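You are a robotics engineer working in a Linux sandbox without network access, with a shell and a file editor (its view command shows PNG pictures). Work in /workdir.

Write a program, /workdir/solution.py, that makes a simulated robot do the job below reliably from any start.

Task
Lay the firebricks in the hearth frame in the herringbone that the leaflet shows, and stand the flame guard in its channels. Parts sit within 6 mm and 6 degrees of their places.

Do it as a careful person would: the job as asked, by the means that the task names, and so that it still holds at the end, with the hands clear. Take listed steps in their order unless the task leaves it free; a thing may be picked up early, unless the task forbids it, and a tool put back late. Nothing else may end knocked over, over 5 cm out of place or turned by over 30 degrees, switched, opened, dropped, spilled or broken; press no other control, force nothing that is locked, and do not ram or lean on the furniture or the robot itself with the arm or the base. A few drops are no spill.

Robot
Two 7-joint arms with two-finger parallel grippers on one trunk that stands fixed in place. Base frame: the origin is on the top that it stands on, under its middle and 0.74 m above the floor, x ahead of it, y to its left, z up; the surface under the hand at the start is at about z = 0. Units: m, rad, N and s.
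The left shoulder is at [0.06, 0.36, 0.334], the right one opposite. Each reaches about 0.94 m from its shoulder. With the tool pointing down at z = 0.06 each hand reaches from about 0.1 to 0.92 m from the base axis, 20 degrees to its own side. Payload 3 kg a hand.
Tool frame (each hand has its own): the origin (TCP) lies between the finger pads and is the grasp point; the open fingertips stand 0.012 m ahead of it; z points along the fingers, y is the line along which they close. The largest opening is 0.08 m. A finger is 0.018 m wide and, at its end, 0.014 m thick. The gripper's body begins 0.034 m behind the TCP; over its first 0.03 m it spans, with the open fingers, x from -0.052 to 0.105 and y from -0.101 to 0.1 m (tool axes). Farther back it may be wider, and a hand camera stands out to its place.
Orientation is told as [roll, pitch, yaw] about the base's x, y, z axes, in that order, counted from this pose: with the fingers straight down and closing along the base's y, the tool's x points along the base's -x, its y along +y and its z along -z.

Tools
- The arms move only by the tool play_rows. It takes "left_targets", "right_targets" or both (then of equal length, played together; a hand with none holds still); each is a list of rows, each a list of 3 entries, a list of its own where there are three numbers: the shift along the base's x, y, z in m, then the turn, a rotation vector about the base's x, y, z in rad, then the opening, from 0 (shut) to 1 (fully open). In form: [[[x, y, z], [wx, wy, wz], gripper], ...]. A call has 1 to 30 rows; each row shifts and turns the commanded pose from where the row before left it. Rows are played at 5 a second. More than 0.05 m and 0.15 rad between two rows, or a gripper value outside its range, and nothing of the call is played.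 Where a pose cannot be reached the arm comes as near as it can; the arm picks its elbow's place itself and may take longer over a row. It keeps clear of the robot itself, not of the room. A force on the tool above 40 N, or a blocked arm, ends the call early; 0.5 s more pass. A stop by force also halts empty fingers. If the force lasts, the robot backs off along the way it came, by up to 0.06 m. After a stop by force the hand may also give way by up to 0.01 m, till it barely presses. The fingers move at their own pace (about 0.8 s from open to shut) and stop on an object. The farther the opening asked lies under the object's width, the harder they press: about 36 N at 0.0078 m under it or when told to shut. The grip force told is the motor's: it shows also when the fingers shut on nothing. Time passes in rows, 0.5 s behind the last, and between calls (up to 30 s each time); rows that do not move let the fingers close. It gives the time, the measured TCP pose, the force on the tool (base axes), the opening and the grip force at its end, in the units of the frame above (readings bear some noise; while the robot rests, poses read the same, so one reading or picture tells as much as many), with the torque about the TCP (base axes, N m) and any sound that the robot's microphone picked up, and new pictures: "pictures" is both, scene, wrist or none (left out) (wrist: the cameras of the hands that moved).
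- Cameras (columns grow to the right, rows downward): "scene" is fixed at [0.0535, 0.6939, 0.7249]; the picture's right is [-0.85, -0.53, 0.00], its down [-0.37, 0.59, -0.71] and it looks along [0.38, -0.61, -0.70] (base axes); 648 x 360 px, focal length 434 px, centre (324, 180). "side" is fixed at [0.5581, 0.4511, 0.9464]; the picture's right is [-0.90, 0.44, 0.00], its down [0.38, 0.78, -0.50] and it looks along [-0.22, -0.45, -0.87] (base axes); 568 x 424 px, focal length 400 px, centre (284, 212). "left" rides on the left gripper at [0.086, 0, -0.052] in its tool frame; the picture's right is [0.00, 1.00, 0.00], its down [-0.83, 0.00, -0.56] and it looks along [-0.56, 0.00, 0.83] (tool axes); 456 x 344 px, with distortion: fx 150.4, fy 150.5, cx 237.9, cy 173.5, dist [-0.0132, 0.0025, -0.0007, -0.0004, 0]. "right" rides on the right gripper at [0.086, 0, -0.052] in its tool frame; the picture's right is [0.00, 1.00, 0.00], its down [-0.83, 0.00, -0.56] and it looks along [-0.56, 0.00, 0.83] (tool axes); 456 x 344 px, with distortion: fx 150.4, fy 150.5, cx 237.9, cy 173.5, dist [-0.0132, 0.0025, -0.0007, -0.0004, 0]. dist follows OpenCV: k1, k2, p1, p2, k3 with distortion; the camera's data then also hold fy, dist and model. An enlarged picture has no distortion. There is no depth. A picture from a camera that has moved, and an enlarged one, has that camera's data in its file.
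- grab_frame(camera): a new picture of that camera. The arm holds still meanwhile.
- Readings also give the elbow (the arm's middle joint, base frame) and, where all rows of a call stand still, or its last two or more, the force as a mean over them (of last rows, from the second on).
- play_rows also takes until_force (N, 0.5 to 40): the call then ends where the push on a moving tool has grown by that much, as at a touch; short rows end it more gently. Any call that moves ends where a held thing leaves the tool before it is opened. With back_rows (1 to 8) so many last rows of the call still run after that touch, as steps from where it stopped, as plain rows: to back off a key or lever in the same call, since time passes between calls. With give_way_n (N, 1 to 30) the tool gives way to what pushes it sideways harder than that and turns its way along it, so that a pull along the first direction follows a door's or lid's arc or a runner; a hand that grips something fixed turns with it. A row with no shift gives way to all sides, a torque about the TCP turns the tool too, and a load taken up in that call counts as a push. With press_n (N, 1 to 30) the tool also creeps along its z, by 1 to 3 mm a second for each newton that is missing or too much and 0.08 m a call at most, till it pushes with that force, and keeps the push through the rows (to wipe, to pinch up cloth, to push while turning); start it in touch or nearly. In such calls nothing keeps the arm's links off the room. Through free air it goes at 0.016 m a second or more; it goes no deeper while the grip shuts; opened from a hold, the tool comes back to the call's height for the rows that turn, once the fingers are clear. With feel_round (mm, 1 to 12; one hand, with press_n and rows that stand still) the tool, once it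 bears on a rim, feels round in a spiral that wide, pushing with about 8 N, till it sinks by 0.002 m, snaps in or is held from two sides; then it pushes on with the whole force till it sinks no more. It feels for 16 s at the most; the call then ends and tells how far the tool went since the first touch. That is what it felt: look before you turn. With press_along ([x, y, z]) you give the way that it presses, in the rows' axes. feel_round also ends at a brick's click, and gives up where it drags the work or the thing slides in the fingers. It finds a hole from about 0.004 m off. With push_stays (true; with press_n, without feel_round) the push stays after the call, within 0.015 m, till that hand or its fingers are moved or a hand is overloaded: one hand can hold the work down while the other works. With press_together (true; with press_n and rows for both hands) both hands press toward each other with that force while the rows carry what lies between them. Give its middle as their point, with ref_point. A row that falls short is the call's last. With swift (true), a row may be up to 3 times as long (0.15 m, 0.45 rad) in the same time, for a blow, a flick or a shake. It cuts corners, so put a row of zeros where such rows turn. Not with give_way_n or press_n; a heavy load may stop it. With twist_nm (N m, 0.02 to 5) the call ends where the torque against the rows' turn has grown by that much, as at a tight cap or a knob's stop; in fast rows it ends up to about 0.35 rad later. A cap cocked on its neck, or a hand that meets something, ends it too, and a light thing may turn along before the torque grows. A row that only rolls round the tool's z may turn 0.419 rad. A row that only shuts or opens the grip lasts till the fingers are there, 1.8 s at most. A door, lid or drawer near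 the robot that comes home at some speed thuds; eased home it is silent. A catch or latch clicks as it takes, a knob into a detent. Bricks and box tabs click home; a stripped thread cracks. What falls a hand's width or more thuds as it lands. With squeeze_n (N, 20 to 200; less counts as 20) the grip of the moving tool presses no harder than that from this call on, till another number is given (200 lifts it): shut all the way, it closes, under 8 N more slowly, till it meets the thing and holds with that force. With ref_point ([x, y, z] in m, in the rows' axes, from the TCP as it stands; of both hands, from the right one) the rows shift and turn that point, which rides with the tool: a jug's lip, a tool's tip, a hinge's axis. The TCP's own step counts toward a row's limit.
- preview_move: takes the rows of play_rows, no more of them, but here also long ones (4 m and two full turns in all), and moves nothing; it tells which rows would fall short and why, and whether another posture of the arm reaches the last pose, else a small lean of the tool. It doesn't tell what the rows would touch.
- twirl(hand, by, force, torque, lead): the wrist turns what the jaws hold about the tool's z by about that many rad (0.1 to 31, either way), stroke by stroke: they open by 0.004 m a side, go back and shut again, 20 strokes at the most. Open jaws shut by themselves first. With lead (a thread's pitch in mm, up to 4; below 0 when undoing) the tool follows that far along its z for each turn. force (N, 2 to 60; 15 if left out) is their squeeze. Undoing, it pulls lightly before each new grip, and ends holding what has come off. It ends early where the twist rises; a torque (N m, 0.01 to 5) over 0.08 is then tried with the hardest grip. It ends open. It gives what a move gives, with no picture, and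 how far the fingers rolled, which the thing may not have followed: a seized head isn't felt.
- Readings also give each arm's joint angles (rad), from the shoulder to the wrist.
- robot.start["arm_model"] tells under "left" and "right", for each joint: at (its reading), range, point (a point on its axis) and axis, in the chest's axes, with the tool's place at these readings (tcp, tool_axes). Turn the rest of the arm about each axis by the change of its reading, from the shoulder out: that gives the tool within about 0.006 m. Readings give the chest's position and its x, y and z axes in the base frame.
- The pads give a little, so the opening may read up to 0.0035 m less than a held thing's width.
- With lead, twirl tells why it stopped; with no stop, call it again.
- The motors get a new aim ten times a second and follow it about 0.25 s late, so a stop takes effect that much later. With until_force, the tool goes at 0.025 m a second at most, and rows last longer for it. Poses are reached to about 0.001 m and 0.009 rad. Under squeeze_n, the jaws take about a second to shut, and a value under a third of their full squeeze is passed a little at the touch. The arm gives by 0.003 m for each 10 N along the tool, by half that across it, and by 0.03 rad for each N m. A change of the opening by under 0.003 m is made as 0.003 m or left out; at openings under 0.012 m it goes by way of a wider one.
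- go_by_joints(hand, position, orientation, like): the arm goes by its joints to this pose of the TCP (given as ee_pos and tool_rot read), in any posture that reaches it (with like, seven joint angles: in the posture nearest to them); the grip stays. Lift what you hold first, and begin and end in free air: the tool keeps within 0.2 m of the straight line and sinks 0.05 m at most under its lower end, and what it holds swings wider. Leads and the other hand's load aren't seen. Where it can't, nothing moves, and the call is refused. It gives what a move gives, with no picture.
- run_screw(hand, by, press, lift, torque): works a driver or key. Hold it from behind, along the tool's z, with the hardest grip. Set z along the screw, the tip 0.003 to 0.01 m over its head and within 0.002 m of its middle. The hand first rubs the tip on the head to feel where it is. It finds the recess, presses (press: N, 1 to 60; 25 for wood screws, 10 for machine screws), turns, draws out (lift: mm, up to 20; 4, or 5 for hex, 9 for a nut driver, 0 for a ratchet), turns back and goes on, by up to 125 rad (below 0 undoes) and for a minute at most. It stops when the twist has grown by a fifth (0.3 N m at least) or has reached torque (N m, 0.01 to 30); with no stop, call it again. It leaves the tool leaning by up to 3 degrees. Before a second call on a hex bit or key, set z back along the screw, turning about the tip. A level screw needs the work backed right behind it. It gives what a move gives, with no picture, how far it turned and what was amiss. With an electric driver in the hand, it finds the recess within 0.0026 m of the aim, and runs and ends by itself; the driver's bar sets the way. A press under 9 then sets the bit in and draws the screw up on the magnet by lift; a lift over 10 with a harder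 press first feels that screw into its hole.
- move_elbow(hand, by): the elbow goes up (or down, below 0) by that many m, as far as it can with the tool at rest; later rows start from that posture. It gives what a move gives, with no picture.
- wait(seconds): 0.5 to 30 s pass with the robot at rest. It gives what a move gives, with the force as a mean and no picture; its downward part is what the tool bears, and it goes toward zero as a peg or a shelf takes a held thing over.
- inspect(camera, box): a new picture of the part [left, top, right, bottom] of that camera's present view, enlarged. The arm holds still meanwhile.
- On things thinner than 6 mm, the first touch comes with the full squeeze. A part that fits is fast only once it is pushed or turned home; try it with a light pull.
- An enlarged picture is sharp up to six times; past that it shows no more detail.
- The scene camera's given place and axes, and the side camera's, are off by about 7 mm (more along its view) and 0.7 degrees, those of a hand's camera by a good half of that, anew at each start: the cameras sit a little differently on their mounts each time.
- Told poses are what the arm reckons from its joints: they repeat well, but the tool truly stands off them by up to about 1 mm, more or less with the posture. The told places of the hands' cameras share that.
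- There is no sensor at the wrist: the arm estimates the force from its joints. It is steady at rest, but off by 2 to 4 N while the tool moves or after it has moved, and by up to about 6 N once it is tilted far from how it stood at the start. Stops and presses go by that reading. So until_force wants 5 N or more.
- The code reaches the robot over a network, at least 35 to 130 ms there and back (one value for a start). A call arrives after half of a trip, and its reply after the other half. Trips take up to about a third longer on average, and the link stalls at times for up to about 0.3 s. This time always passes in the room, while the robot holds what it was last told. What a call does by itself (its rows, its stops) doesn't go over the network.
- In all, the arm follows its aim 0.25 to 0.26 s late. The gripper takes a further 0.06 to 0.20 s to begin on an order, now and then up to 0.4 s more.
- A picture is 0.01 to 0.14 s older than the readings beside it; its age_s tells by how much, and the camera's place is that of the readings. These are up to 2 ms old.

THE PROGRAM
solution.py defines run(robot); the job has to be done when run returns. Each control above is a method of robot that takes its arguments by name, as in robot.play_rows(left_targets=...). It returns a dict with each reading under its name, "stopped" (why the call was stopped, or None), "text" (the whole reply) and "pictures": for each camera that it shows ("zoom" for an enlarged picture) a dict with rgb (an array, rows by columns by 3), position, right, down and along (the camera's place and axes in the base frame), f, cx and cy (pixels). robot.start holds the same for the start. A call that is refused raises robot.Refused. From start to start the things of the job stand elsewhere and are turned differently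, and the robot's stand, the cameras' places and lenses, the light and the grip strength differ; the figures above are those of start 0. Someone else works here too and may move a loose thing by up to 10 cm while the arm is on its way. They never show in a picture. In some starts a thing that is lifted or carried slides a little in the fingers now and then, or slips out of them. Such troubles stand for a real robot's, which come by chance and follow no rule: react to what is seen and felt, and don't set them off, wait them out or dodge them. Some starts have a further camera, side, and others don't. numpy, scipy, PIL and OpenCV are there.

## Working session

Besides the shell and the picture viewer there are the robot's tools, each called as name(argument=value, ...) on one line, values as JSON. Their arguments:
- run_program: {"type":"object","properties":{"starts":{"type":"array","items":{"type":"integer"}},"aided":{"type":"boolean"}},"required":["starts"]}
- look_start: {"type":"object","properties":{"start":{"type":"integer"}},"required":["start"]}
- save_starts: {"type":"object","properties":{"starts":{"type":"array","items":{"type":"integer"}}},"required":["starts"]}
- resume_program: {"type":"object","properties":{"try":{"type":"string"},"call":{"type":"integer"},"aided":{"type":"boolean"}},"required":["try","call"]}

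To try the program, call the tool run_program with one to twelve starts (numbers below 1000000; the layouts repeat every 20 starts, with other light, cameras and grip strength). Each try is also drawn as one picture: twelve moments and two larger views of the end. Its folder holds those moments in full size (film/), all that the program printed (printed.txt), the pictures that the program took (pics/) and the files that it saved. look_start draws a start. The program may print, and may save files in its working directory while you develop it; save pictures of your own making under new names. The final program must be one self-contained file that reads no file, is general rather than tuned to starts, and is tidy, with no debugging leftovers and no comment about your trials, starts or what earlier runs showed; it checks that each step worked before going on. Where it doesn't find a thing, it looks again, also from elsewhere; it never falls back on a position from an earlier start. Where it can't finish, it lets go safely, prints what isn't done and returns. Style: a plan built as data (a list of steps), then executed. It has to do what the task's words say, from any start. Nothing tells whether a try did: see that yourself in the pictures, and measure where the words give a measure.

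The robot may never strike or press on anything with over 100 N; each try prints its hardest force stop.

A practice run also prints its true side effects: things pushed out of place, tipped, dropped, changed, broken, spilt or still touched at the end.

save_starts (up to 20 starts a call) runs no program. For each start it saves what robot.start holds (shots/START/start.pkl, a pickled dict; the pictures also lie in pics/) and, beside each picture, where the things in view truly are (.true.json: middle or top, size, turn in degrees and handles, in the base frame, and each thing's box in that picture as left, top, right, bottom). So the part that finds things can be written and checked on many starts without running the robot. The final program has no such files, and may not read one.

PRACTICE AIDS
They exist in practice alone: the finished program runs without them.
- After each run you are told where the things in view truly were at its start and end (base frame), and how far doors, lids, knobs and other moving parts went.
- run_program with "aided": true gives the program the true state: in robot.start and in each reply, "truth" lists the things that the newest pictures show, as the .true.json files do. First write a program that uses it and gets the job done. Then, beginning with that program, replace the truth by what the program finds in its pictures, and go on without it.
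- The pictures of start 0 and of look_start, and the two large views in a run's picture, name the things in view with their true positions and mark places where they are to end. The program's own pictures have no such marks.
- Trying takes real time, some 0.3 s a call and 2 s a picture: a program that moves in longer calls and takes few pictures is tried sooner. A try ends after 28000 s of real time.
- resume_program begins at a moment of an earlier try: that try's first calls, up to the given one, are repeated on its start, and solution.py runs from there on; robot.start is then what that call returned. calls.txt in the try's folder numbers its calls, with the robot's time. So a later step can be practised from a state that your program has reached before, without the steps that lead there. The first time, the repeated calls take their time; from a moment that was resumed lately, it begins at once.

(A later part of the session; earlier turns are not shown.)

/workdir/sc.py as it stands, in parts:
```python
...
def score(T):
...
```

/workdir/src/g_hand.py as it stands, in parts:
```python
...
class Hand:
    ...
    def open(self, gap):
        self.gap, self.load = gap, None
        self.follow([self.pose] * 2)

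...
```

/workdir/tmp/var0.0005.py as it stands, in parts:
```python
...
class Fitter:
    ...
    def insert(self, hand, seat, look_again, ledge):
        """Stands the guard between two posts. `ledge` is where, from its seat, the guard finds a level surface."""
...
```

run_program(starts=[74,75,76,77,78,79,80,81,82,83])

```text
start 74: the program ran to its end; ended at 735 s after 611 calls; force stops 0; side effects: none; picture: runs/046_start74/film.png
truly, at the start (base frame, m): hearth frame middle [0.396, -0.047, 0.015], turned 178.0 degrees; long firebrick middle [0.345, -0.431, 0.019], turned -90.0 degrees; square firebrick middle [0.436, -0.362, 0.019], turned 105.0 degrees; long firebrick middle [0.345, -0.299, 0.019], turned -90.0 degrees; square firebrick middle [0.444, -0.485, 0.019], turned -174.0 degrees; long firebrick middle [0.207, -0.498, 0.017], turned -62.0 degrees; long firebrick middle [0.209, -0.254, 0.018], turned 89.0 degrees; long firebrick middle [0.338, 0.185, 0.019], turned 116.0 degrees; long firebrick middle [0.312, 0.377, 0.019], turned -6.0 degrees; long firebrick middle [0.211, 0.148, 0.019], turned -81.0 degrees; square firebrick middle [0.49, 0.4, 0.015], turned -146.0 degrees; square firebrick middle [0.502, 0.284, 0.019], turned -60.0 degrees; long firebrick middle [0.212, 0.286, 0.019], turned -150.0 degrees; flame guard middle [0.51, -0.365, 0.038], turned -90.0 degrees; firebrick hearth leaflet middle [0.641, -0.05, 0.133], turned -90.0 degrees; parts board middle [0.375, -0.365, 0.017], turned -90.0 degrees
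truly, at the end (base frame, m): hearth frame middle [0.341, -0.059, 0.015], turned 179.0 degrees; long firebrick middle [0.442, -0.051, 0.015], turned 88.0 degrees; square firebrick middle [0.441, -0.127, 0.015], turned 179.0 degrees; long firebrick middle [0.418, 0.024, 0.015], turned -1.0 degrees; square firebrick middle [0.243, 0.027, 0.015], turned -91.0 degrees; long firebrick middle [0.265, -0.124, 0.015], turned -2.0 degrees; long firebrick middle [0.317, -0.074, 0.015], turned -1.0 degrees; long firebrick middle [0.293, 0.001, 0.015], turned 89.0 degrees; long firebrick middle [0.367, -0.025, 0.015], turned 178.0 degrees; long firebrick middle [0.242, -0.049, 0.015], turned -91.0 degrees; square firebrick middle [0.34, -0.125, 0.015], turned 89.0 degrees; square firebrick middle [0.343, 0.026, 0.015], turned -1.0 degrees; long firebrick middle [0.391, -0.1, 0.015], turned 88.0 degrees; flame guard middle [0.339, -0.165, 0.034], turned -1.0 degrees; parts board middle [0.375, -0.365, 0.017], turned -90.0 degrees
make room for the hand: the fingers have not closed on the frame's rim
The hearth is finished.

start 75: the program ran to its end; ended at 853 s after 689 calls; force stops 0; side effects: none; picture: runs/046_start75/film.png
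truly, at the start (base frame, m): hearth frame middle [0.291, -0.054, 0.015], turned -92.0 degrees; long firebrick middle [0.329, -0.44, 0.019], turned -94.0 degrees; square firebrick middle [0.443, -0.41, 0.019], turned 144.0 degrees; long firebrick middle [0.338, -0.308, 0.019], turned -94.0 degrees; square firebrick middle [0.411, -0.319, 0.019], turned -142.0 degrees; long firebrick middle [0.262, -0.474, 0.019], turned -92.0 degrees; long firebrick middle [0.254, -0.303, 0.019], turned -94.0 degrees; long firebrick middle [0.313, 0.208, 0.019], turned -56.0 degrees; long firebrick middle [0.33, 0.34, 0.019], turned -87.0 degrees; long firebrick middle [0.227, 0.321, 0.019], turned -177.0 degrees; square firebrick middle [0.484, 0.376, 0.019], turned 150.0 degrees; square firebrick middle [0.399, 0.347, 0.019], turned 63.0 degrees; long firebrick middle [0.531, 0.272, 0.018], turned 162.0 degrees; flame guard middle [0.499, -0.385, 0.038], turned -94.0 degrees; firebrick hearth leaflet middle [0.641, -0.05, 0.133], turned -90.0 degrees; parts board middle [0.364, -0.376, 0.017], turned -94.0 degrees
truly, at the end (base frame, m): hearth frame middle [0.291, -0.054, 0.015], turned -92.0 degrees; long firebrick middle [0.306, -0.079, 0.015], turned -91.0 degrees; square firebrick middle [0.358, 0.044, 0.015], turned 178.0 degrees; long firebrick middle [0.23, -0.104, 0.015], turned 178.0 degrees; square firebrick middle [0.203, -0.152, 0.015], turned 178.0 degrees; long firebrick middle [0.355, -0.13, 0.015], turned -92.0 degrees; long firebrick middle [0.257, -0.027, 0.015], turned -92.0 degrees; long firebrick middle [0.277, -0.154, 0.015], turned -1.0 degrees; long firebrick middle [0.282, 0.048, 0.015], turned 178.0 degrees; long firebrick middle [0.333, -0.005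, 0.015], turned 179.0 degrees; square firebrick middle [0.206, -0.052, 0.015], turned 0.0 degrees; square firebrick middle [0.356, -0.055, 0.015], turned -2.0 degrees; long firebrick middle [0.208, 0.023, 0.015], turned 89.0 degrees; flame guard middle [0.397, -0.057, 0.034], turned -92.0 degrees; parts board middle [0.363, -0.376, 0.017], turned -94.0 degrees
lay brick 1: the left hand has lost what it held
lay brick 4: the left hand has lost what it held
lay brick 4: the left hand has lost what it held
lay brick 9: the left hand has lost what it held
The hearth is finished.

start 76: the program ran to its end; ended at 658 s after 542 calls; force stops 0; side effects: none; picture: runs/046_start76/film.png
truly, at the start (base frame, m): hearth frame middle [0.359, -0.038, 0.015], turned 170.0 degrees; long firebrick middle [0.345, -0.494, 0.019], turned -100.0 degrees; square firebrick middle [0.4, -0.379, 0.019], turned 179.0 degrees; long firebrick middle [0.335, -0.3, 0.019], turned -90.0 degrees; square firebrick middle [0.419, -0.284, 0.019], turned -178.0 degrees; long firebrick middle [0.251, -0.459, 0.019], turned 107.0 degrees; long firebrick middle [0.222, -0.293, 0.019], turned -109.0 degrees; long firebrick middle [0.322, 0.212, 0.019], turned -93.0 degrees; long firebrick middle [0.471, 0.369, 0.019], turned -151.0 degrees; long firebrick middle [0.207, 0.19, 0.019], turned -104.0 degrees; square firebrick middle [0.408, 0.223, 0.019], turned -93.0 degrees; square firebrick middle [0.486, 0.268, 0.019], turned 27.0 degrees; long firebrick middle [0.21, 0.31, 0.019], turned -126.0 degrees; flame guard middle [0.501, -0.365, 0.038], turned -90.0 degrees; firebrick hearth leaflet middle [0.64, -0.064, 0.133], turned -90.0 degrees; parts board middle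 [0.366, -0.366, 0.017], turned -90.0 degrees
truly, at the end (base frame, m): hearth frame middle [0.359, -0.038, 0.015], turned 170.0 degrees; long firebrick middle [0.459, -0.046, 0.015], turned 80.0 degrees; square firebrick middle [0.446, -0.121, 0.015], turned 80.0 degrees; long firebrick middle [0.322, 0.029, 0.015], turned -101.0 degrees; square firebrick middle [0.276, 0.063, 0.015], turned 169.0 degrees; long firebrick middle [0.33, -0.05, 0.015], turned 170.0 degrees; long firebrick middle [0.401, -0.087, 0.015], turned -101.0 degrees; long firebrick middle [0.262, -0.01, 0.015], turned -101.0 degrees; long firebrick middle [0.448, 0.031, 0.015], turned 170.0 degrees; long firebrick middle [0.389, -0.01, 0.015], turned 169.0 degrees; square firebrick middle [0.347, -0.104, 0.015], turned -100.0 degrees; square firebrick middle [0.374, 0.044, 0.015], turned -10.0 degrees; long firebrick middle [0.273, -0.089, 0.015], turned -10.0 degrees; flame guard middle [0.34, -0.143, 0.034], turned -10.0 degrees; parts board middle [0.366, -0.366, 0.017], turned -90.0 degrees
The hearth is finished.

start 77: the program ran to its end; ended at 788 s after 612 calls; force stops 0; side effects: none; picture: runs/046_start77/film.png
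truly, at the start (base frame, m): hearth frame middle [0.382, -0.049, 0.015], turned 86.0 degrees; long firebrick middle [0.319, -0.501, 0.017], turned -23.0 degrees; square firebrick middle [0.41, -0.382, 0.019], turned 51.0 degrees; long firebrick middle [0.284, -0.354, 0.019], turned -90.0 degrees; square firebrick middle [0.461, -0.283, 0.019], turned 178.0 degrees; long firebrick middle [0.21, -0.473, 0.019], turned 96.0 degrees; long firebrick middle [0.229, -0.235, 0.019], turned 178.0 degrees; long firebrick middle [0.31, 0.204, 0.019], turned -96.0 degrees; long firebrick middle [0.527, 0.405, 0.011], turned 175.0 degrees; long firebrick middle [0.32, 0.321, 0.019], turned -72.0 degrees; square firebrick middle [0.214, 0.398, 0.019], turned -74.0 degrees; square firebrick middle [0.397, 0.198, 0.019], turned 167.0 degrees; long firebrick middle [0.468, 0.263, 0.019], turned -95.0 degrees; flame guard middle [0.502, -0.352, 0.038], turned -89.0 degrees; parts board middle [0.347, 0.267, 0.004], turned -96.0 degrees; parts board middle [0.367, -0.353, 0.017], turned -89.0 degrees
truly, at the end (base frame, m): hearth frame middle [0.382, -0.048, 0.015], turned 86.0 degrees; long firebrick middle [0.368, -0.023, 0.015], turned 86.0 degrees; square firebrick middle [0.316, -0.044, 0.015], turned 86.0 degrees; long firebrick middle [0.414, -0.076, 0.015], turned 86.0 degrees; square firebrick middle [0.465, -0.054, 0.015], turned 176.0 degrees; long firebrick middle [0.321, 0.029, 0.015], turned -94.0 degrees; long firebrick middle [0.397, 0.05, 0.015], turned 176.0 degrees; long firebrick middle [0.386, -0.149, 0.015], turned 176.0 degrees; long firebrick middle [0.446, -0.002, 0.015], turned 176.0 degrees; long firebrick middle [0.338, -0.096, 0.015], turned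 176.0 degrees; square firebrick middle [0.311, -0.144, 0.015], turned -94.0 degrees; square firebrick middle [0.472, 0.046, 0.015], turned 86.0 degrees; long firebrick middle [0.461, -0.129, 0.015], turned -94.0 degrees; flame guard middle [0.277, -0.042, 0.034], turned -94.0 degrees; parts board middle [0.367, -0.353, 0.017], turned -89.0 degrees
lay brick 9: the right hand has lost what it held
The hearth is finished.

start 78: the program ran to its end; ended at 725 s after 563 calls; force stops 0; side effects: none; picture: runs/046_start78/film.png
truly, at the start (base frame, m): hearth frame middle [0.385, -0.105, 0.015], turned -83.0 degrees; long firebrick middle [0.366, -0.489, 0.019], turned -88.0 degrees; square firebrick middle [0.231, -0.513, 0.019], turned -125.0 degrees; long firebrick middle [0.377, -0.332, 0.019], turned 157.0 degrees; square firebrick middle [0.434, -0.539, 0.017], turned -81.0 degrees; long firebrick middle [0.232, -0.429, 0.019], turned 0.0 degrees; long firebrick middle [0.225, -0.326, 0.019], turned -25.0 degrees; long firebrick middle [0.345, 0.149, 0.019], turned -90.0 degrees; long firebrick middle [0.394, 0.323, 0.019], turned 169.0 degrees; long firebrick middle [0.205, 0.163, 0.018], turned 4.0 degrees; square firebrick middle [0.252, 0.35, 0.018], turned -92.0 degrees; square firebrick middle [0.242, 0.271, 0.019], turned 154.0 degrees; long firebrick middle [0.503, 0.226, 0.019], turned -101.0 degrees; flame guard middle [0.485, -0.401, 0.038], turned -91.0 degrees; firebrick hearth leaflet middle [0.651, -0.12, 0.133], turned -90.0 degrees; parts board middle [0.35, -0.398, 0.017], turned -91.0 degrees
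truly, at the end (base frame, m): hearth frame middle [0.385, -0.105, 0.015], turned -83.0 degrees; long firebrick middle [0.348, -0.084, 0.015], turned -82.0 degrees; square firebrick middle [0.451, -0.096, 0.015], turned -83.0 degrees; long firebrick middle [0.363, -0.006, 0.015], turned -173.0 degrees; square firebrick middle [0.316, -0.215, 0.015], turned -82.0 degrees; long firebrick middle [0.461, -0.17, 0.015], turned 98.0 degrees; long firebrick middle [0.404, -0.127, 0.015], turned 98.0 degrees; long firebrick middle [0.39, -0.205, 0.015], turned -173.0 degrees; long firebrick middle [0.332, -0.163, 0.015], turned -172.0 degrees; long firebrick middle [0.419, -0.049, 0.015], turned 7.0 degrees; square firebrick middle [0.437, 0.003, 0.015], turned 8.0 degrees; square firebrick middle [0.301, -0.116, 0.015], turned 97.0 degrees; long firebrick middle [0.292, -0.042, 0.015], turned -82.0 degrees; flame guard middle [0.489, -0.091, 0.034], turned -83.0 degrees; parts board middle [0.35, -0.398, 0.017], turned -91.0 degrees
The hearth is finished.

start 79: the program ran to its end; ended at 616 s after 541 calls; force stops 0; side effects: none; picture: runs/046_start79/film.png
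truly, at the start (base frame, m): hearth frame middle [0.353, 0.001, 0.015], turned -17.0 degrees; long firebrick middle [0.312, -0.363, 0.019], turned -90.0 degrees; square firebrick middle [0.385, -0.328, 0.019], turned 17.0 degrees; long firebrick middle [0.311, -0.231, 0.019], turned -90.0 degrees; square firebrick middle [0.396, -0.246, 0.019], turned -90.0 degrees; long firebrick middle [0.403, -0.434, 0.018], turned -86.0 degrees; long firebrick middle [0.241, -0.215, 0.019], turned 82.0 degrees; long firebrick middle [0.33, 0.233, 0.019], turned 83.0 degrees; long firebrick middle [0.543, 0.317, 0.018], turned -117.0 degrees; long firebrick middle [0.334, 0.385, 0.019], turned 105.0 degrees; square firebrick middle [0.43, 0.265, 0.019], turned -90.0 degrees; square firebrick middle [0.445, 0.383, 0.019], turned -106.0 degrees; long firebrick middle [0.211, 0.338, 0.019], turned 13.0 degrees; flame guard middle [0.477, -0.296, 0.038], turned -90.0 degrees; firebrick hearth leaflet middle [0.641, -0.052, 0.133], turned -87.0 degrees; parts board middle [0.375, 0.315, 0.004], turned -90.0 degrees
truly, at the end (base frame, m): hearth frame middle [0.353, 0.001, 0.015], turned -17.0 degrees; long firebrick middle [0.384, -0.07, 0.015], turned 74.0 degrees; square firebrick middle [0.276, 0.091, 0.015], turned 73.0 degrees; long firebrick middle [0.447, -0.036, 0.015], turned -107.0 degrees; square firebrick middle [0.426, -0.108, 0.015], turned -107.0 degrees; long firebrick middle [0.382, 0.009, 0.015], turned 164.0 degrees; long firebrick middle [0.319, -0.025, 0.015], turned 164.0 degrees; long firebrick middle [0.255, 0.019, 0.015], turned 73.0 degrees; long firebrick middle [0.257, -0.059, 0.015], turned 163.0 degrees; long firebrick middle [0.317, 0.054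, 0.015], turned 74.0 degrees; square firebrick middle [0.371, 0.064, 0.015], turned -106.0 degrees; square firebrick middle [0.329, -0.08, 0.015], turned 164.0 degrees; long firebrick middle [0.443, 0.042, 0.015], turned 163.0 degrees; flame guard middle [0.384, 0.102, 0.034], turned -16.0 degrees; parts board middle [0.375, 0.315, 0.004], turned -90.0 degrees
The hearth is finished.

start 80: the program ran to its end; ended at 697 s after 567 calls; force stops 0; side effects: none; picture: runs/046_start80/film.png
truly, at the start (base frame, m): hearth frame middle [0.294, -0.054, 0.015], turned -101.0 degrees; long firebrick middle [0.346, -0.499, 0.018], turned 86.0 degrees; square firebrick middle [0.442, -0.397, 0.019], turned 72.0 degrees; long firebrick middle [0.33, -0.293, 0.019], turned -93.0 degrees; square firebrick middle [0.447, -0.284, 0.019], turned -30.0 degrees; long firebrick middle [0.226, -0.442, 0.019], turned 28.0 degrees; long firebrick middle [0.225, -0.29, 0.019], turned -18.0 degrees; long firebrick middle [0.32, 0.371, 0.019], turned 82.0 degrees; long firebrick middle [0.497, 0.264, 0.019], turned -173.0 degrees; long firebrick middle [0.232, 0.217, 0.019], turned -93.0 degrees; square firebrick middle [0.368, 0.25, 0.019], turned -135.0 degrees; square firebrick middle [0.437, 0.373, 0.019], turned -152.0 degrees; long firebrick middle [0.236, 0.32, 0.019], turned -91.0 degrees; flame guard middle [0.491, -0.368, 0.038], turned -93.0 degrees; firebrick hearth leaflet middle [0.646, -0.067, 0.133], turned -91.0 degrees; parts board middle [0.356, -0.36, 0.017], turned -93.0 degrees
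truly, at the end (base frame, m): hearth frame middle [0.294, -0.054, 0.015], turned -101.0 degrees; long firebrick middle [0.343, -0.013, 0.015], turned 169.0 degrees; square firebrick middle [0.377, 0.032, 0.015], turned 79.0 degrees; long firebrick middle [0.226, -0.092, 0.015], turned -11.0 degrees; square firebrick middle [0.211, -0.038, 0.015], turned -100.0 degrees; long firebrick middle [0.305, -0.081, 0.015], turned 80.0 degrees; long firebrick middle [0.265, -0.15, 0.015], turned -11.0 degrees; long firebrick middle [0.303, 0.046, 0.015], turned -11.0 degrees; long firebrick middle [0.225, 0.035, 0.015], turned 79.0 degrees; long firebrick middle [0.265, -0.023, 0.015], turned -101.0 degrees; square firebrick middle [0.359, -0.066, 0.015], turned 169.0 degrees; square firebrick middle [0.193, -0.136, 0.015], turned 169.0 degrees; long firebrick middle [0.345, -0.14, 0.015], turned -101.0 degrees; flame guard middle [0.398, -0.074, 0.034], turned -101.0 degrees; parts board middle [0.355, -0.36, 0.017], turned -93.0 degrees
lay brick 10: the brick is not where it was
The hearth is finished.

start 81: the program ran to its end; ended at 776 s after 571 calls; force stops 0; side effects: none; picture: runs/046_start81/film.png
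truly, at the start (base frame, m): hearth frame middle [0.388, -0.033, 0.015], turned 87.0 degrees; long firebrick middle [0.387, -0.5, 0.018], turned 13.0 degrees; square firebrick middle [0.403, -0.403, 0.019], turned 35.0 degrees; long firebrick middle [0.339, -0.273, 0.019], turned -177.0 degrees; square firebrick middle [0.442, -0.317, 0.019], turned -36.0 degrees; long firebrick middle [0.203, -0.462, 0.018], turned -48.0 degrees; long firebrick middle [0.207, -0.272, 0.018], turned 40.0 degrees; long firebrick middle [0.469, 0.278, 0.019], turned -92.0 degrees; long firebrick middle [0.319, 0.349, 0.019], turned -99.0 degrees; long firebrick middle [0.218, 0.194, 0.019], turned -67.0 degrees; square firebrick middle [0.321, 0.204, 0.019], turned -158.0 degrees; square firebrick middle [0.452, 0.398, 0.018], turned -155.0 degrees; long firebrick middle [0.235, 0.362, 0.019], turned -99.0 degrees; flame guard middle [0.51, -0.365, 0.038], turned -90.0 degrees; parts board middle [0.375, -0.365, 0.017], turned -90.0 degrees; firebrick hearth leaflet middle [0.647, -0.048, 0.133], turned -90.0 degrees
truly, at the end (base frame, m): hearth frame middle [0.388, -0.033, 0.015], turned 87.0 degrees; long firebrick middle [0.393, -0.133, 0.015], turned 177.0 degrees; square firebrick middle [0.323, -0.029, 0.015], turned 87.0 degrees; long firebrick middle [0.451, 0.013, 0.015], turned 177.0 degrees; square firebrick middle [0.472, -0.038, 0.015], turned -3.0 degrees; long firebrick middle [0.374, -0.007, 0.015], turned -93.0 degrees; long firebrick middle [0.346, -0.082, 0.015], turned 177.0 degrees; long firebrick middle [0.469, -0.114, 0.015], turned -93.0 degrees; long firebrick middle [0.421, -0.059, 0.015], turned 87.0 degrees; long firebrick middle [0.404, 0.067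, 0.015], turned 177.0 degrees; square firebrick middle [0.479, 0.062, 0.015], turned 177.0 degrees; square firebrick middle [0.319, -0.129, 0.015], turned 87.0 degrees; long firebrick middle [0.327, 0.046, 0.015], turned 87.0 degrees; flame guard middle [0.283, -0.027, 0.034], turned -93.0 degrees; parts board middle [0.375, -0.365, 0.017], turned -90.0 degrees
The hearth is finished.

start 82: the program ran to its end; ended at 707 s after 560 calls; force stops 0; side effects: none; picture: runs/046_start82/film.png
truly, at the start (base frame, m): hearth frame middle [0.34, -0.091, 0.015], turned 6.0 degrees; long firebrick middle [0.328, -0.476, 0.019], turned -83.0 degrees; square firebrick middle [0.441, -0.468, 0.019], turned 164.0 degrees; long firebrick middle [0.313, -0.345, 0.019], turned -83.0 degrees; square firebrick middle [0.385, -0.343, 0.019], turned -24.0 degrees; long firebrick middle [0.22, -0.418, 0.019], turned 170.0 degrees; long firebrick middle [0.224, -0.294, 0.019], turned 171.0 degrees; long firebrick middle [0.27, 0.128, 0.019], turned -129.0 degrees; long firebrick middle [0.345, 0.281, 0.019], turned -90.0 degrees; long firebrick middle [0.441, 0.24, 0.019], turned 10.0 degrees; square firebrick middle [0.49, 0.123, 0.019], turned 166.0 degrees; square firebrick middle [0.276, 0.314, 0.019], turned -16.0 degrees; long firebrick middle [0.246, 0.236, 0.019], turned 0.0 degrees; flame guard middle [0.484, -0.391, 0.038], turned -83.0 degrees; parts board middle [0.35, -0.407, 0.017], turned -83.0 degrees; firebrick hearth leaflet middle [0.652, -0.097, 0.133], turned -90.0 degrees
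truly, at the end (base frame, m): hearth frame middle [0.34, -0.091, 0.015], turned 6.0 degrees; long firebrick middle [0.362, -0.074, 0.015], turned 6.0 degrees; square firebrick middle [0.234, -0.036, 0.015], turned -84.0 degrees; long firebrick middle [0.24, -0.112, 0.015], turned -84.0 degrees; square firebrick middle [0.447, -0.166, 0.015], turned 6.0 degrees; long firebrick middle [0.408, -0.018, 0.015], turned 6.0 degrees; long firebrick middle [0.287, -0.056, 0.015], turned -84.0 degrees; long firebrick middle [0.396, -0.146, 0.015], turned -84.0 degrees; long firebrick middle [0.44, -0.09, 0.015], turned 96.0 degrees; long firebrick middle [0.273, -0.183, 0.015], turned 6.0 degrees; square firebrick middle [0.347, -0.176, 0.015], turned 96.0 degrees; square firebrick middle [0.333, -0.026, 0.015], turned -84.0 degrees; long firebrick middle [0.318, -0.129, 0.015], turned 5.0 degrees; flame guard middle [0.329, 0.013, 0.034], turned -174.0 degrees
lay brick 1: the brick is not where it was
The hearth is finished.

start 83: the program ran to its end; ended at 650 s after 548 calls; force stops 0; side effects: none; picture: runs/046_start83/film.png
truly, at the start (base frame, m): hearth frame middle [0.355, -0.08, 0.015], turned 176.0 degrees; long firebrick middle [0.36, -0.503, 0.017], turned -5.0 degrees; square firebrick middle [0.43, -0.415, 0.019], turned -90.0 degrees; long firebrick middle [0.345, -0.299, 0.019], turned -90.0 degrees; square firebrick middle [0.427, -0.293, 0.019], turned -168.0 degrees; long firebrick middle [0.249, -0.411, 0.019], turned 160.0 degrees; long firebrick middle [0.216, -0.273, 0.019], turned 154.0 degrees; long firebrick middle [0.502, 0.354, 0.019], turned -121.0 degrees; long firebrick middle [0.365, 0.324, 0.019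], turned -47.0 degrees; long firebrick middle [0.209, 0.212, 0.019], turned -146.0 degrees; square firebrick middle [0.42, 0.205, 0.019], turned 168.0 degrees; square firebrick middle [0.502, 0.241, 0.019], turned 27.0 degrees; long firebrick middle [0.248, 0.335, 0.019], turned -71.0 degrees; flame guard middle [0.51, -0.365, 0.038], turned -90.0 degrees; firebrick hearth leaflet middle [0.646, -0.041, 0.133], turned -91.0 degrees; parts board middle [0.375, -0.365, 0.017], turned -90.0 degrees
truly, at the end (base frame, m): hearth frame middle [0.355, -0.08, 0.015], turned 176.0 degrees; long firebrick middle [0.329, -0.093, 0.015], turned -4.0 degrees; square firebrick middle [0.351, -0.145, 0.015], turned -94.0 degrees; long firebrick middle [0.309, -0.017, 0.015], turned -94.0 degrees; square firebrick middle [0.361, 0.005, 0.015], turned 176.0 degrees; long firebrick middle [0.274, -0.14, 0.015], turned 176.0 degrees; long firebrick middle [0.402, -0.124, 0.015], turned 86.0 degrees; long firebrick middle [0.436, 0.0, 0.015], turned 176.0 degrees; long firebrick middle [0.255, -0.063, 0.015], turned -94.0 degrees; long firebrick middle [0.383, -0.047, 0.015], turned 176.0 degrees; square firebrick middle [0.451, -0.151, 0.015], turned 176.0 degrees; square firebrick middle [0.261, 0.011, 0.015], turned -4.0 degrees; long firebrick middle [0.456, -0.077, 0.015], turned -94.0 degrees; flame guard middle [0.347, -0.186, 0.034], turned -4.0 degrees; parts board middle [0.375, -0.365, 0.017], turned -90.0 degrees
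lay brick 9: the right hand has lost what it held
The hearth is finished.
```

```bash
cd /workdir && cat sc.py | head -40; ls runs/046_start74; cat runs/046_start74/printed.txt | cut -c1-200; sed -n 60,100p runs/046_start74/calls.txt | tr '\n' ';'
```

```text
"""End-state errors from the last truth in aided logs: python sc.py 018"""
import sys,glob,pickle,numpy as np
def score(T):
    f=next(t for t in T if t['name']=='hearth frame'); a=np.radians(f['yaw']); R=np.array([[np.cos(a),np.sin(a)],[-np.sin(a),np.cos(a)]])
    g=[t for t in T if t['name']=='flame guard']
    best=None
    for s in (1,-1):
        loc=lambda t:s*R@(np.array(t['centre'][:2])-f['centre'][:2])+(0,0.009)
        errs=[];cells=set()
        for t in T:
            if t['name'] in('long firebrick','square firebrick'):
                p=loc(t); d=(t['yaw']-f['yaw']+45)%90-45; k=round((t['yaw']-f['yaw']-d)/90)%2
                n=np.array([1,1]) if 'square' in t['name'] else np.array([(2,1),(1,2)][k])
                c=np.round(p/0.05+(2.5,2)-n/2); e=p-(c+n/2-(2.5,2))*0.05
                cells|={(c[0]+i,c[1]+j) for i in range(n[0]) for j in range(n[1]) if 0<=c[0]+i<5 and 0<=c[1]+j<4}
                errs.append((np.hypot(*e)*1000,abs(d),abs(t['centre'][2]-0.015)*1000,t['tilt']))
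        ge=g and (np.linalg.norm(np.r_[loc(g[0])-(0,0.115),g[0]['centre'][2]-0.034])*1000,abs((g[0]['yaw']-f['yaw']+90)%180-90),g[0]['tilt'])
        r=(np.mean(errs,0)[0],np.max(errs,0),len(errs),len(cells),ge)
        if best is None or r[0]<best[0]: best=r
    return best
if __name__=='__main__':
  for d in sorted(glob.glob(f'runs/{sys.argv[1]}_start*'),key=lambda d:int(d.split('start')[1])):
    s,l=pickle.load(open(d+'/log.pkl','rb'))
    Ts=[c[2]['truth'] for c in l if not isinstance(c[2],str) and c[2].get('truth')]
    T=next((T for T in Ts[::-1] if sum('firebrick' in t['name'] and 'leaflet' not in t['name'] for t in T)>=12 and any(t['name']=='hearth frame' for t in T)),None)
    if T is None: print(d,'no truth'); continue
    m,mx,n,c,g=score(T); ok=c==20 and mx[0]<6 and mx[1]<6 and mx[2]<3 and g and g[0]<6
    clock=next(c[2]['clock'] for c in l[::-1] if not isinstance(c[2],str) and 'clock' in c[2])
    print(d[5:],'OK ' if ok else 'BAD',f'cells {c} max {mx[0]:.1f}mm {mx[1]:.0f}deg z{mx[2]:.0f} guard',g and np.round(g,1),f'calls {len(l)} t {clock:.0f}', open(d+'/printed.txt').read().strip().split('\n')[-1][:40])
calls.txt
film
film.png
pics
printed.txt
solution.py
make room for the hand: the fingers have not closed on the frame's rim
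The hearth is finished.
60 60.4 s inspect;61 60.5 s preview_move;62 62.8 s play_rows;63 62.8 s inspect;64 62.9 s inspect;65 75.5 s go_by_joints;66 75.5 s preview_move;67 80.1 s play_rows;68 84.2 s play_rows;69 85.4 s play_rows;70 86.7 s play_rows;71 88.3 s play_rows;72 88.4 s preview_move;73 93.6 s play_rows;74 93.6 s inspect;75 93.7 s inspect;76 95.5 s preview_move;77 98.4 s play_rows;78 98.5 s inspect;79 98.5 s inspect;80 98.6 s preview_move;81 100.7 s play_rows;82 100.8 s inspect;83 100.8 s inspect;84 100.9 s preview_move;85 104.3 s play_rows;86 104.3 s inspect;87 104.3 s inspect;88 104.4 s preview_move;89 107.6 s play_rows;90 107.6 s inspect;91 107.7 s inspect;92 109.6 s go_by_joints;93 109.7 s preview_move;94 112.8 s play_rows;95 112.9 s inspect;96 112.9 s inspect;97 113.0 s preview_move;98 115.2 s play_rows;99 115.2 s inspect;100 115.2 s inspect;
```

View /workdir/runs/046_start74/film.png

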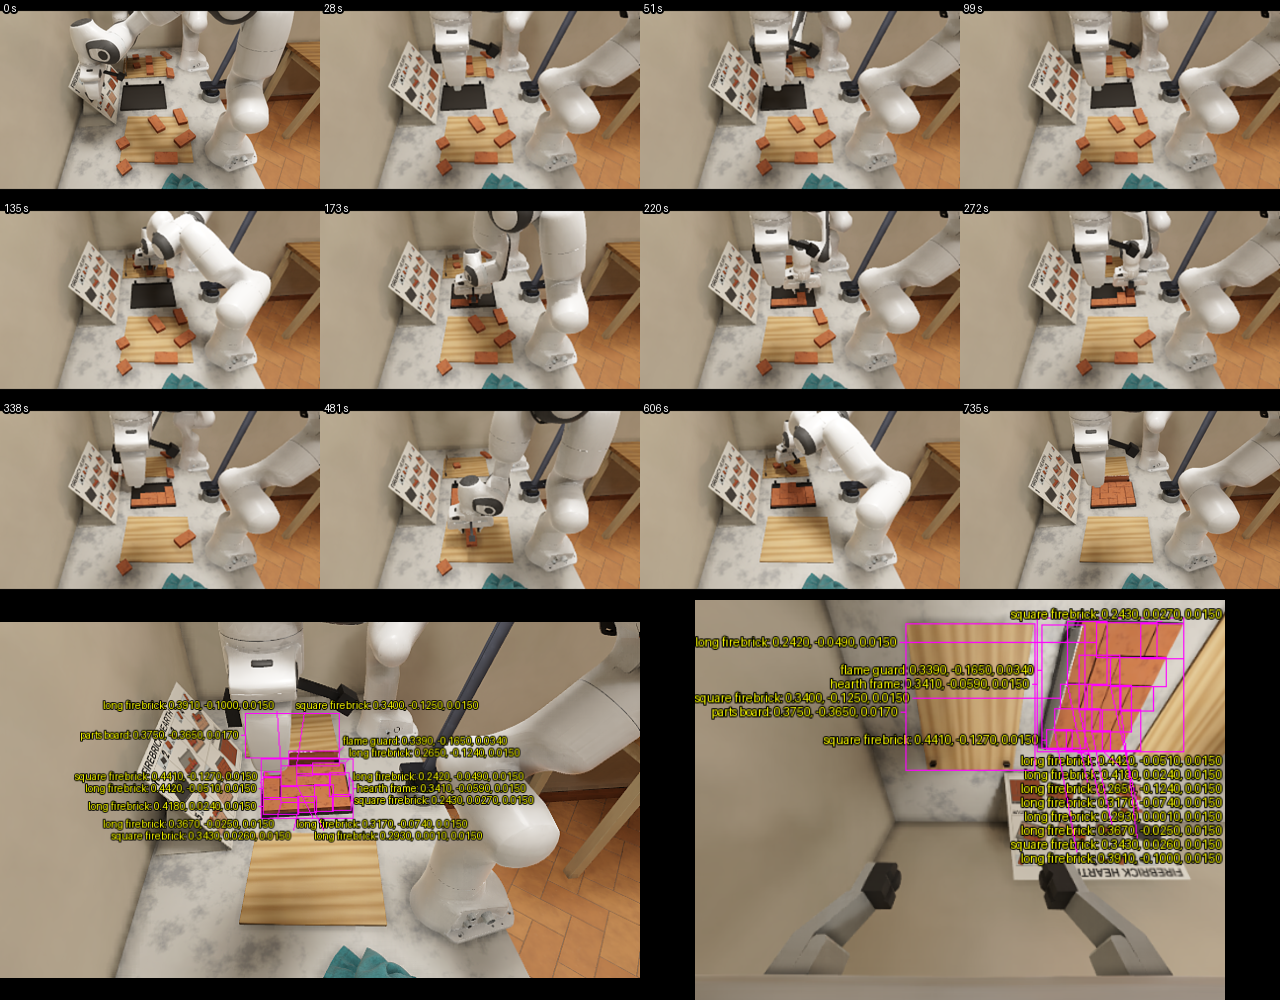

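```bash
cd /workdir && cat > tmp/end046.txt <<'E'
74 F .341 -.059 179;L .442 -.051 88;S .441 -.127 179;L .418 .024 -1;S .243 .027 -91;L .265 -.124 -2;L .317 -.074 -1;L .293 .001 89;L .367 -.025 178;L .242 -.049 -91;S .34 -.125 89;S .343 .026 -1;L .391 -.1 88;G .339 -.165 -1
75 F .291 -.054 -92;L .306 -.079 -91;S .358 .044 178;L .23 -.104 178;S .203 -.152 178;L .355 -.13 -92;L .257 -.027 -92;L .277 -.154 -1;L .282 .048 178;L .333 -.005 179;S .206 -.052 0;S .356 -.055 -2;L .208 .023 89;G .397 -.057 -92
76 F .359 -.038 170;L .459 -.046 80;S .446 -.121 80;L .322 .029 -101;S .276 .063 169;L .33 -.05 170;L .401 -.087 -101;L .262 -.01 -101;L .448 .031 170;L .389 -.01 169;S .347 -.104 -100;S .374 .044 -10;L .273 -.089 -10;G .34 -.143 -10
77 F .382 -.048 86;L .368 -.023 86;S .316 -.044 86;L .414 -.076 86;S .465 -.054 176;L .321 .029 -94;L .397 .05 176;L .386 -.149 176;L .446 -.002 176;L .338 -.096 176;S .311 -.144 -94;S .472 .046 86;L .461 -.129 -94;G .277 -.042 -94
78 F .385 -.105 -83;L .348 -.084 -82;S .451 -.096 -83;L .363 -.006 -173;S .316 -.215 -82;L .461 -.17 98;L .404 -.127 98;L .39 -.205 -173;L .332 -.163 -172;L .419 -.049 7;S .437 .003 8;S .301 -.116 97;L .292 -.042 -82;G .489 -.091 -83
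79 F .353 .001 -17;L .384 -.07 74;S .276 .091 73;L .447 -.036 -107;S .426 -.108 -107;L .382 .009 164;L .319 -.025 164;L .255 .019 73;L .257 -.059 163;L .317 .054 74;S .371 .064 -106;S .329 -.08 164;L .443 .042 163;G .384 .102 -16
80 F .294 -.054 -101;L .343 -.013 169;S .377 .032 79;L .226 -.092 -11;S .211 -.038 -100;L .305 -.081 80;L .265 -.15 -11;L .303 .046 -11;L .225 .035 79;L .265 -.023 -101;S .359 -.066 169;S .193 -.136 169;L .345 -.14 -101;G .398 -.074 -101
81 F .388 -.033 87;L .393 -.133 177;S .323 -.029 87;L .451 .013 177;S .472 -.038 -3;L .374 -.007 -93;L .346 -.082 177;L .469 -.114 -93;L .421 -.059 87;L .404 .067 177;S .479 .062 177;S .319 -.129 87;L .327 .046 87;G .283 -.027 -93
82 F .34 -.091 6;L .362 -.074 6;S .234 -.036 -84;L .24 -.112 -84;S .447 -.166 6;L .408 -.018 6;L .287 -.056 -84;L .396 -.146 -84;L .44 -.09 96;L .273 -.183 6;S .347 -.176 96;S .333 -.026 -84;L .318 -.129 5;G .329 .013 -174
83 F .355 -.08 176;L .329 -.093 -4;S .351 -.145 -94;L .309 -.017 -94;S .361 .005 176;L .274 -.14 176;L .402 -.124 86;L .436 0 176;L .255 -.063 -94;L .383 -.047 176;S .451 -.151 176;S .261 .011 -4;L .456 -.077 -94;G .347 -.186 -4
E
cat > tmp/t95.py <<'E'
import sys,glob,os,cv2,numpy as np
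sys.path.insert(0,'/workdir'); import sc
run=sys.argv[1]; N=dict(F='hearth frame',L='long firebrick',S='square firebrick',G='flame guard'); tiles=[]
for line in open(f'tmp/end{run}.txt'):
    n,rest=line.split(' ',1); T=[]
    for it in rest.split(';'):
        k,x,y,a=it.split(); T.append(dict(name=N[k],centre=[float(x),float(y),0.034 if k=='G' else 0.015],yaw=float(a),tilt=0))
    m,mx,cnt,c,g=sc.score(T); print(n,'bricks',cnt,'cells',c,f'max {mx[0]:.1f} mm {mx[1]:.0f} deg; guard {g[0]:.1f} mm {g[1]:.0f} deg')
    f,G=T[0],T[-1]; up=np.array(G['centre'][:2])-f['centre'][:2]; up/=np.linalg.norm(up); rt=np.array([up[1],-up[0]])
    im=np.full((200,200,3),255,np.uint8)
    for t in T[1:]:
        h=dict(zip(N.values(),[0,(.0485,.0235),(.0235,.0235),(.11,.002)]))[t['name']]; a=np.radians(t['yaw']); R=np.array([[np.cos(a),-np.sin(a)],[np.sin(a),np.cos(a)]])
        P=np.array([(1,1),(1,-1),(-1,-1),(-1,1)])*h@R.T+np.array(t['centre'][:2])-f['centre'][:2]
        cv2.fillConvexPoly(im,np.int32(np.c_[100+700*P@rt,100-700*P@up]),(0,0,0) if 'guard' in t['name'] else (60,90,200))
    cv2.putText(im,n,(2,197),0,0.5,(0,0,0))
    z=sorted(glob.glob(f'runs/{run}_start{n}/pics/*_zoom.png'),key=lambda f:int(os.path.basename(f).split('_')[0]))
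    tiles.append(np.hstack([cv2.resize(cv2.imread(z[1]),(266,200)),im]))
while len(tiles)%3: tiles.append(np.zeros_like(tiles[0]))
cv2.imwrite('tmp/m.png',np.vstack([np.hstack(tiles[i:i+3]) for i in range(0,len(tiles),3)]))
E
python tmp/t95.py 046
```

```text
74 bricks 12 cells 20 max 1.4 mm 1 deg; guard 0.2 mm 0 deg
75 bricks 12 cells 20 max 3.9 mm 2 deg; guard 0.7 mm 0 deg
76 bricks 12 cells 20 max 2.0 mm 1 deg; guard 0.9 mm 0 deg
77 bricks 12 cells 20 max 2.5 mm 0 deg; guard 1.6 mm 0 deg
78 bricks 12 cells 20 max 2.2 mm 1 deg; guard 1.6 mm 0 deg
79 bricks 12 cells 20 max 2.6 mm 1 deg; guard 0.4 mm 1 deg
80 bricks 12 cells 20 max 1.3 mm 1 deg; guard 0.2 mm 0 deg
81 bricks 12 cells 20 max 2.2 mm 0 deg; guard 1.0 mm 0 deg
82 bricks 12 cells 20 max 2.3 mm 1 deg; guard 1.4 mm 0 deg
83 bricks 12 cells 20 max 2.0 mm 0 deg; guard 0.7 mm 0 deg
```

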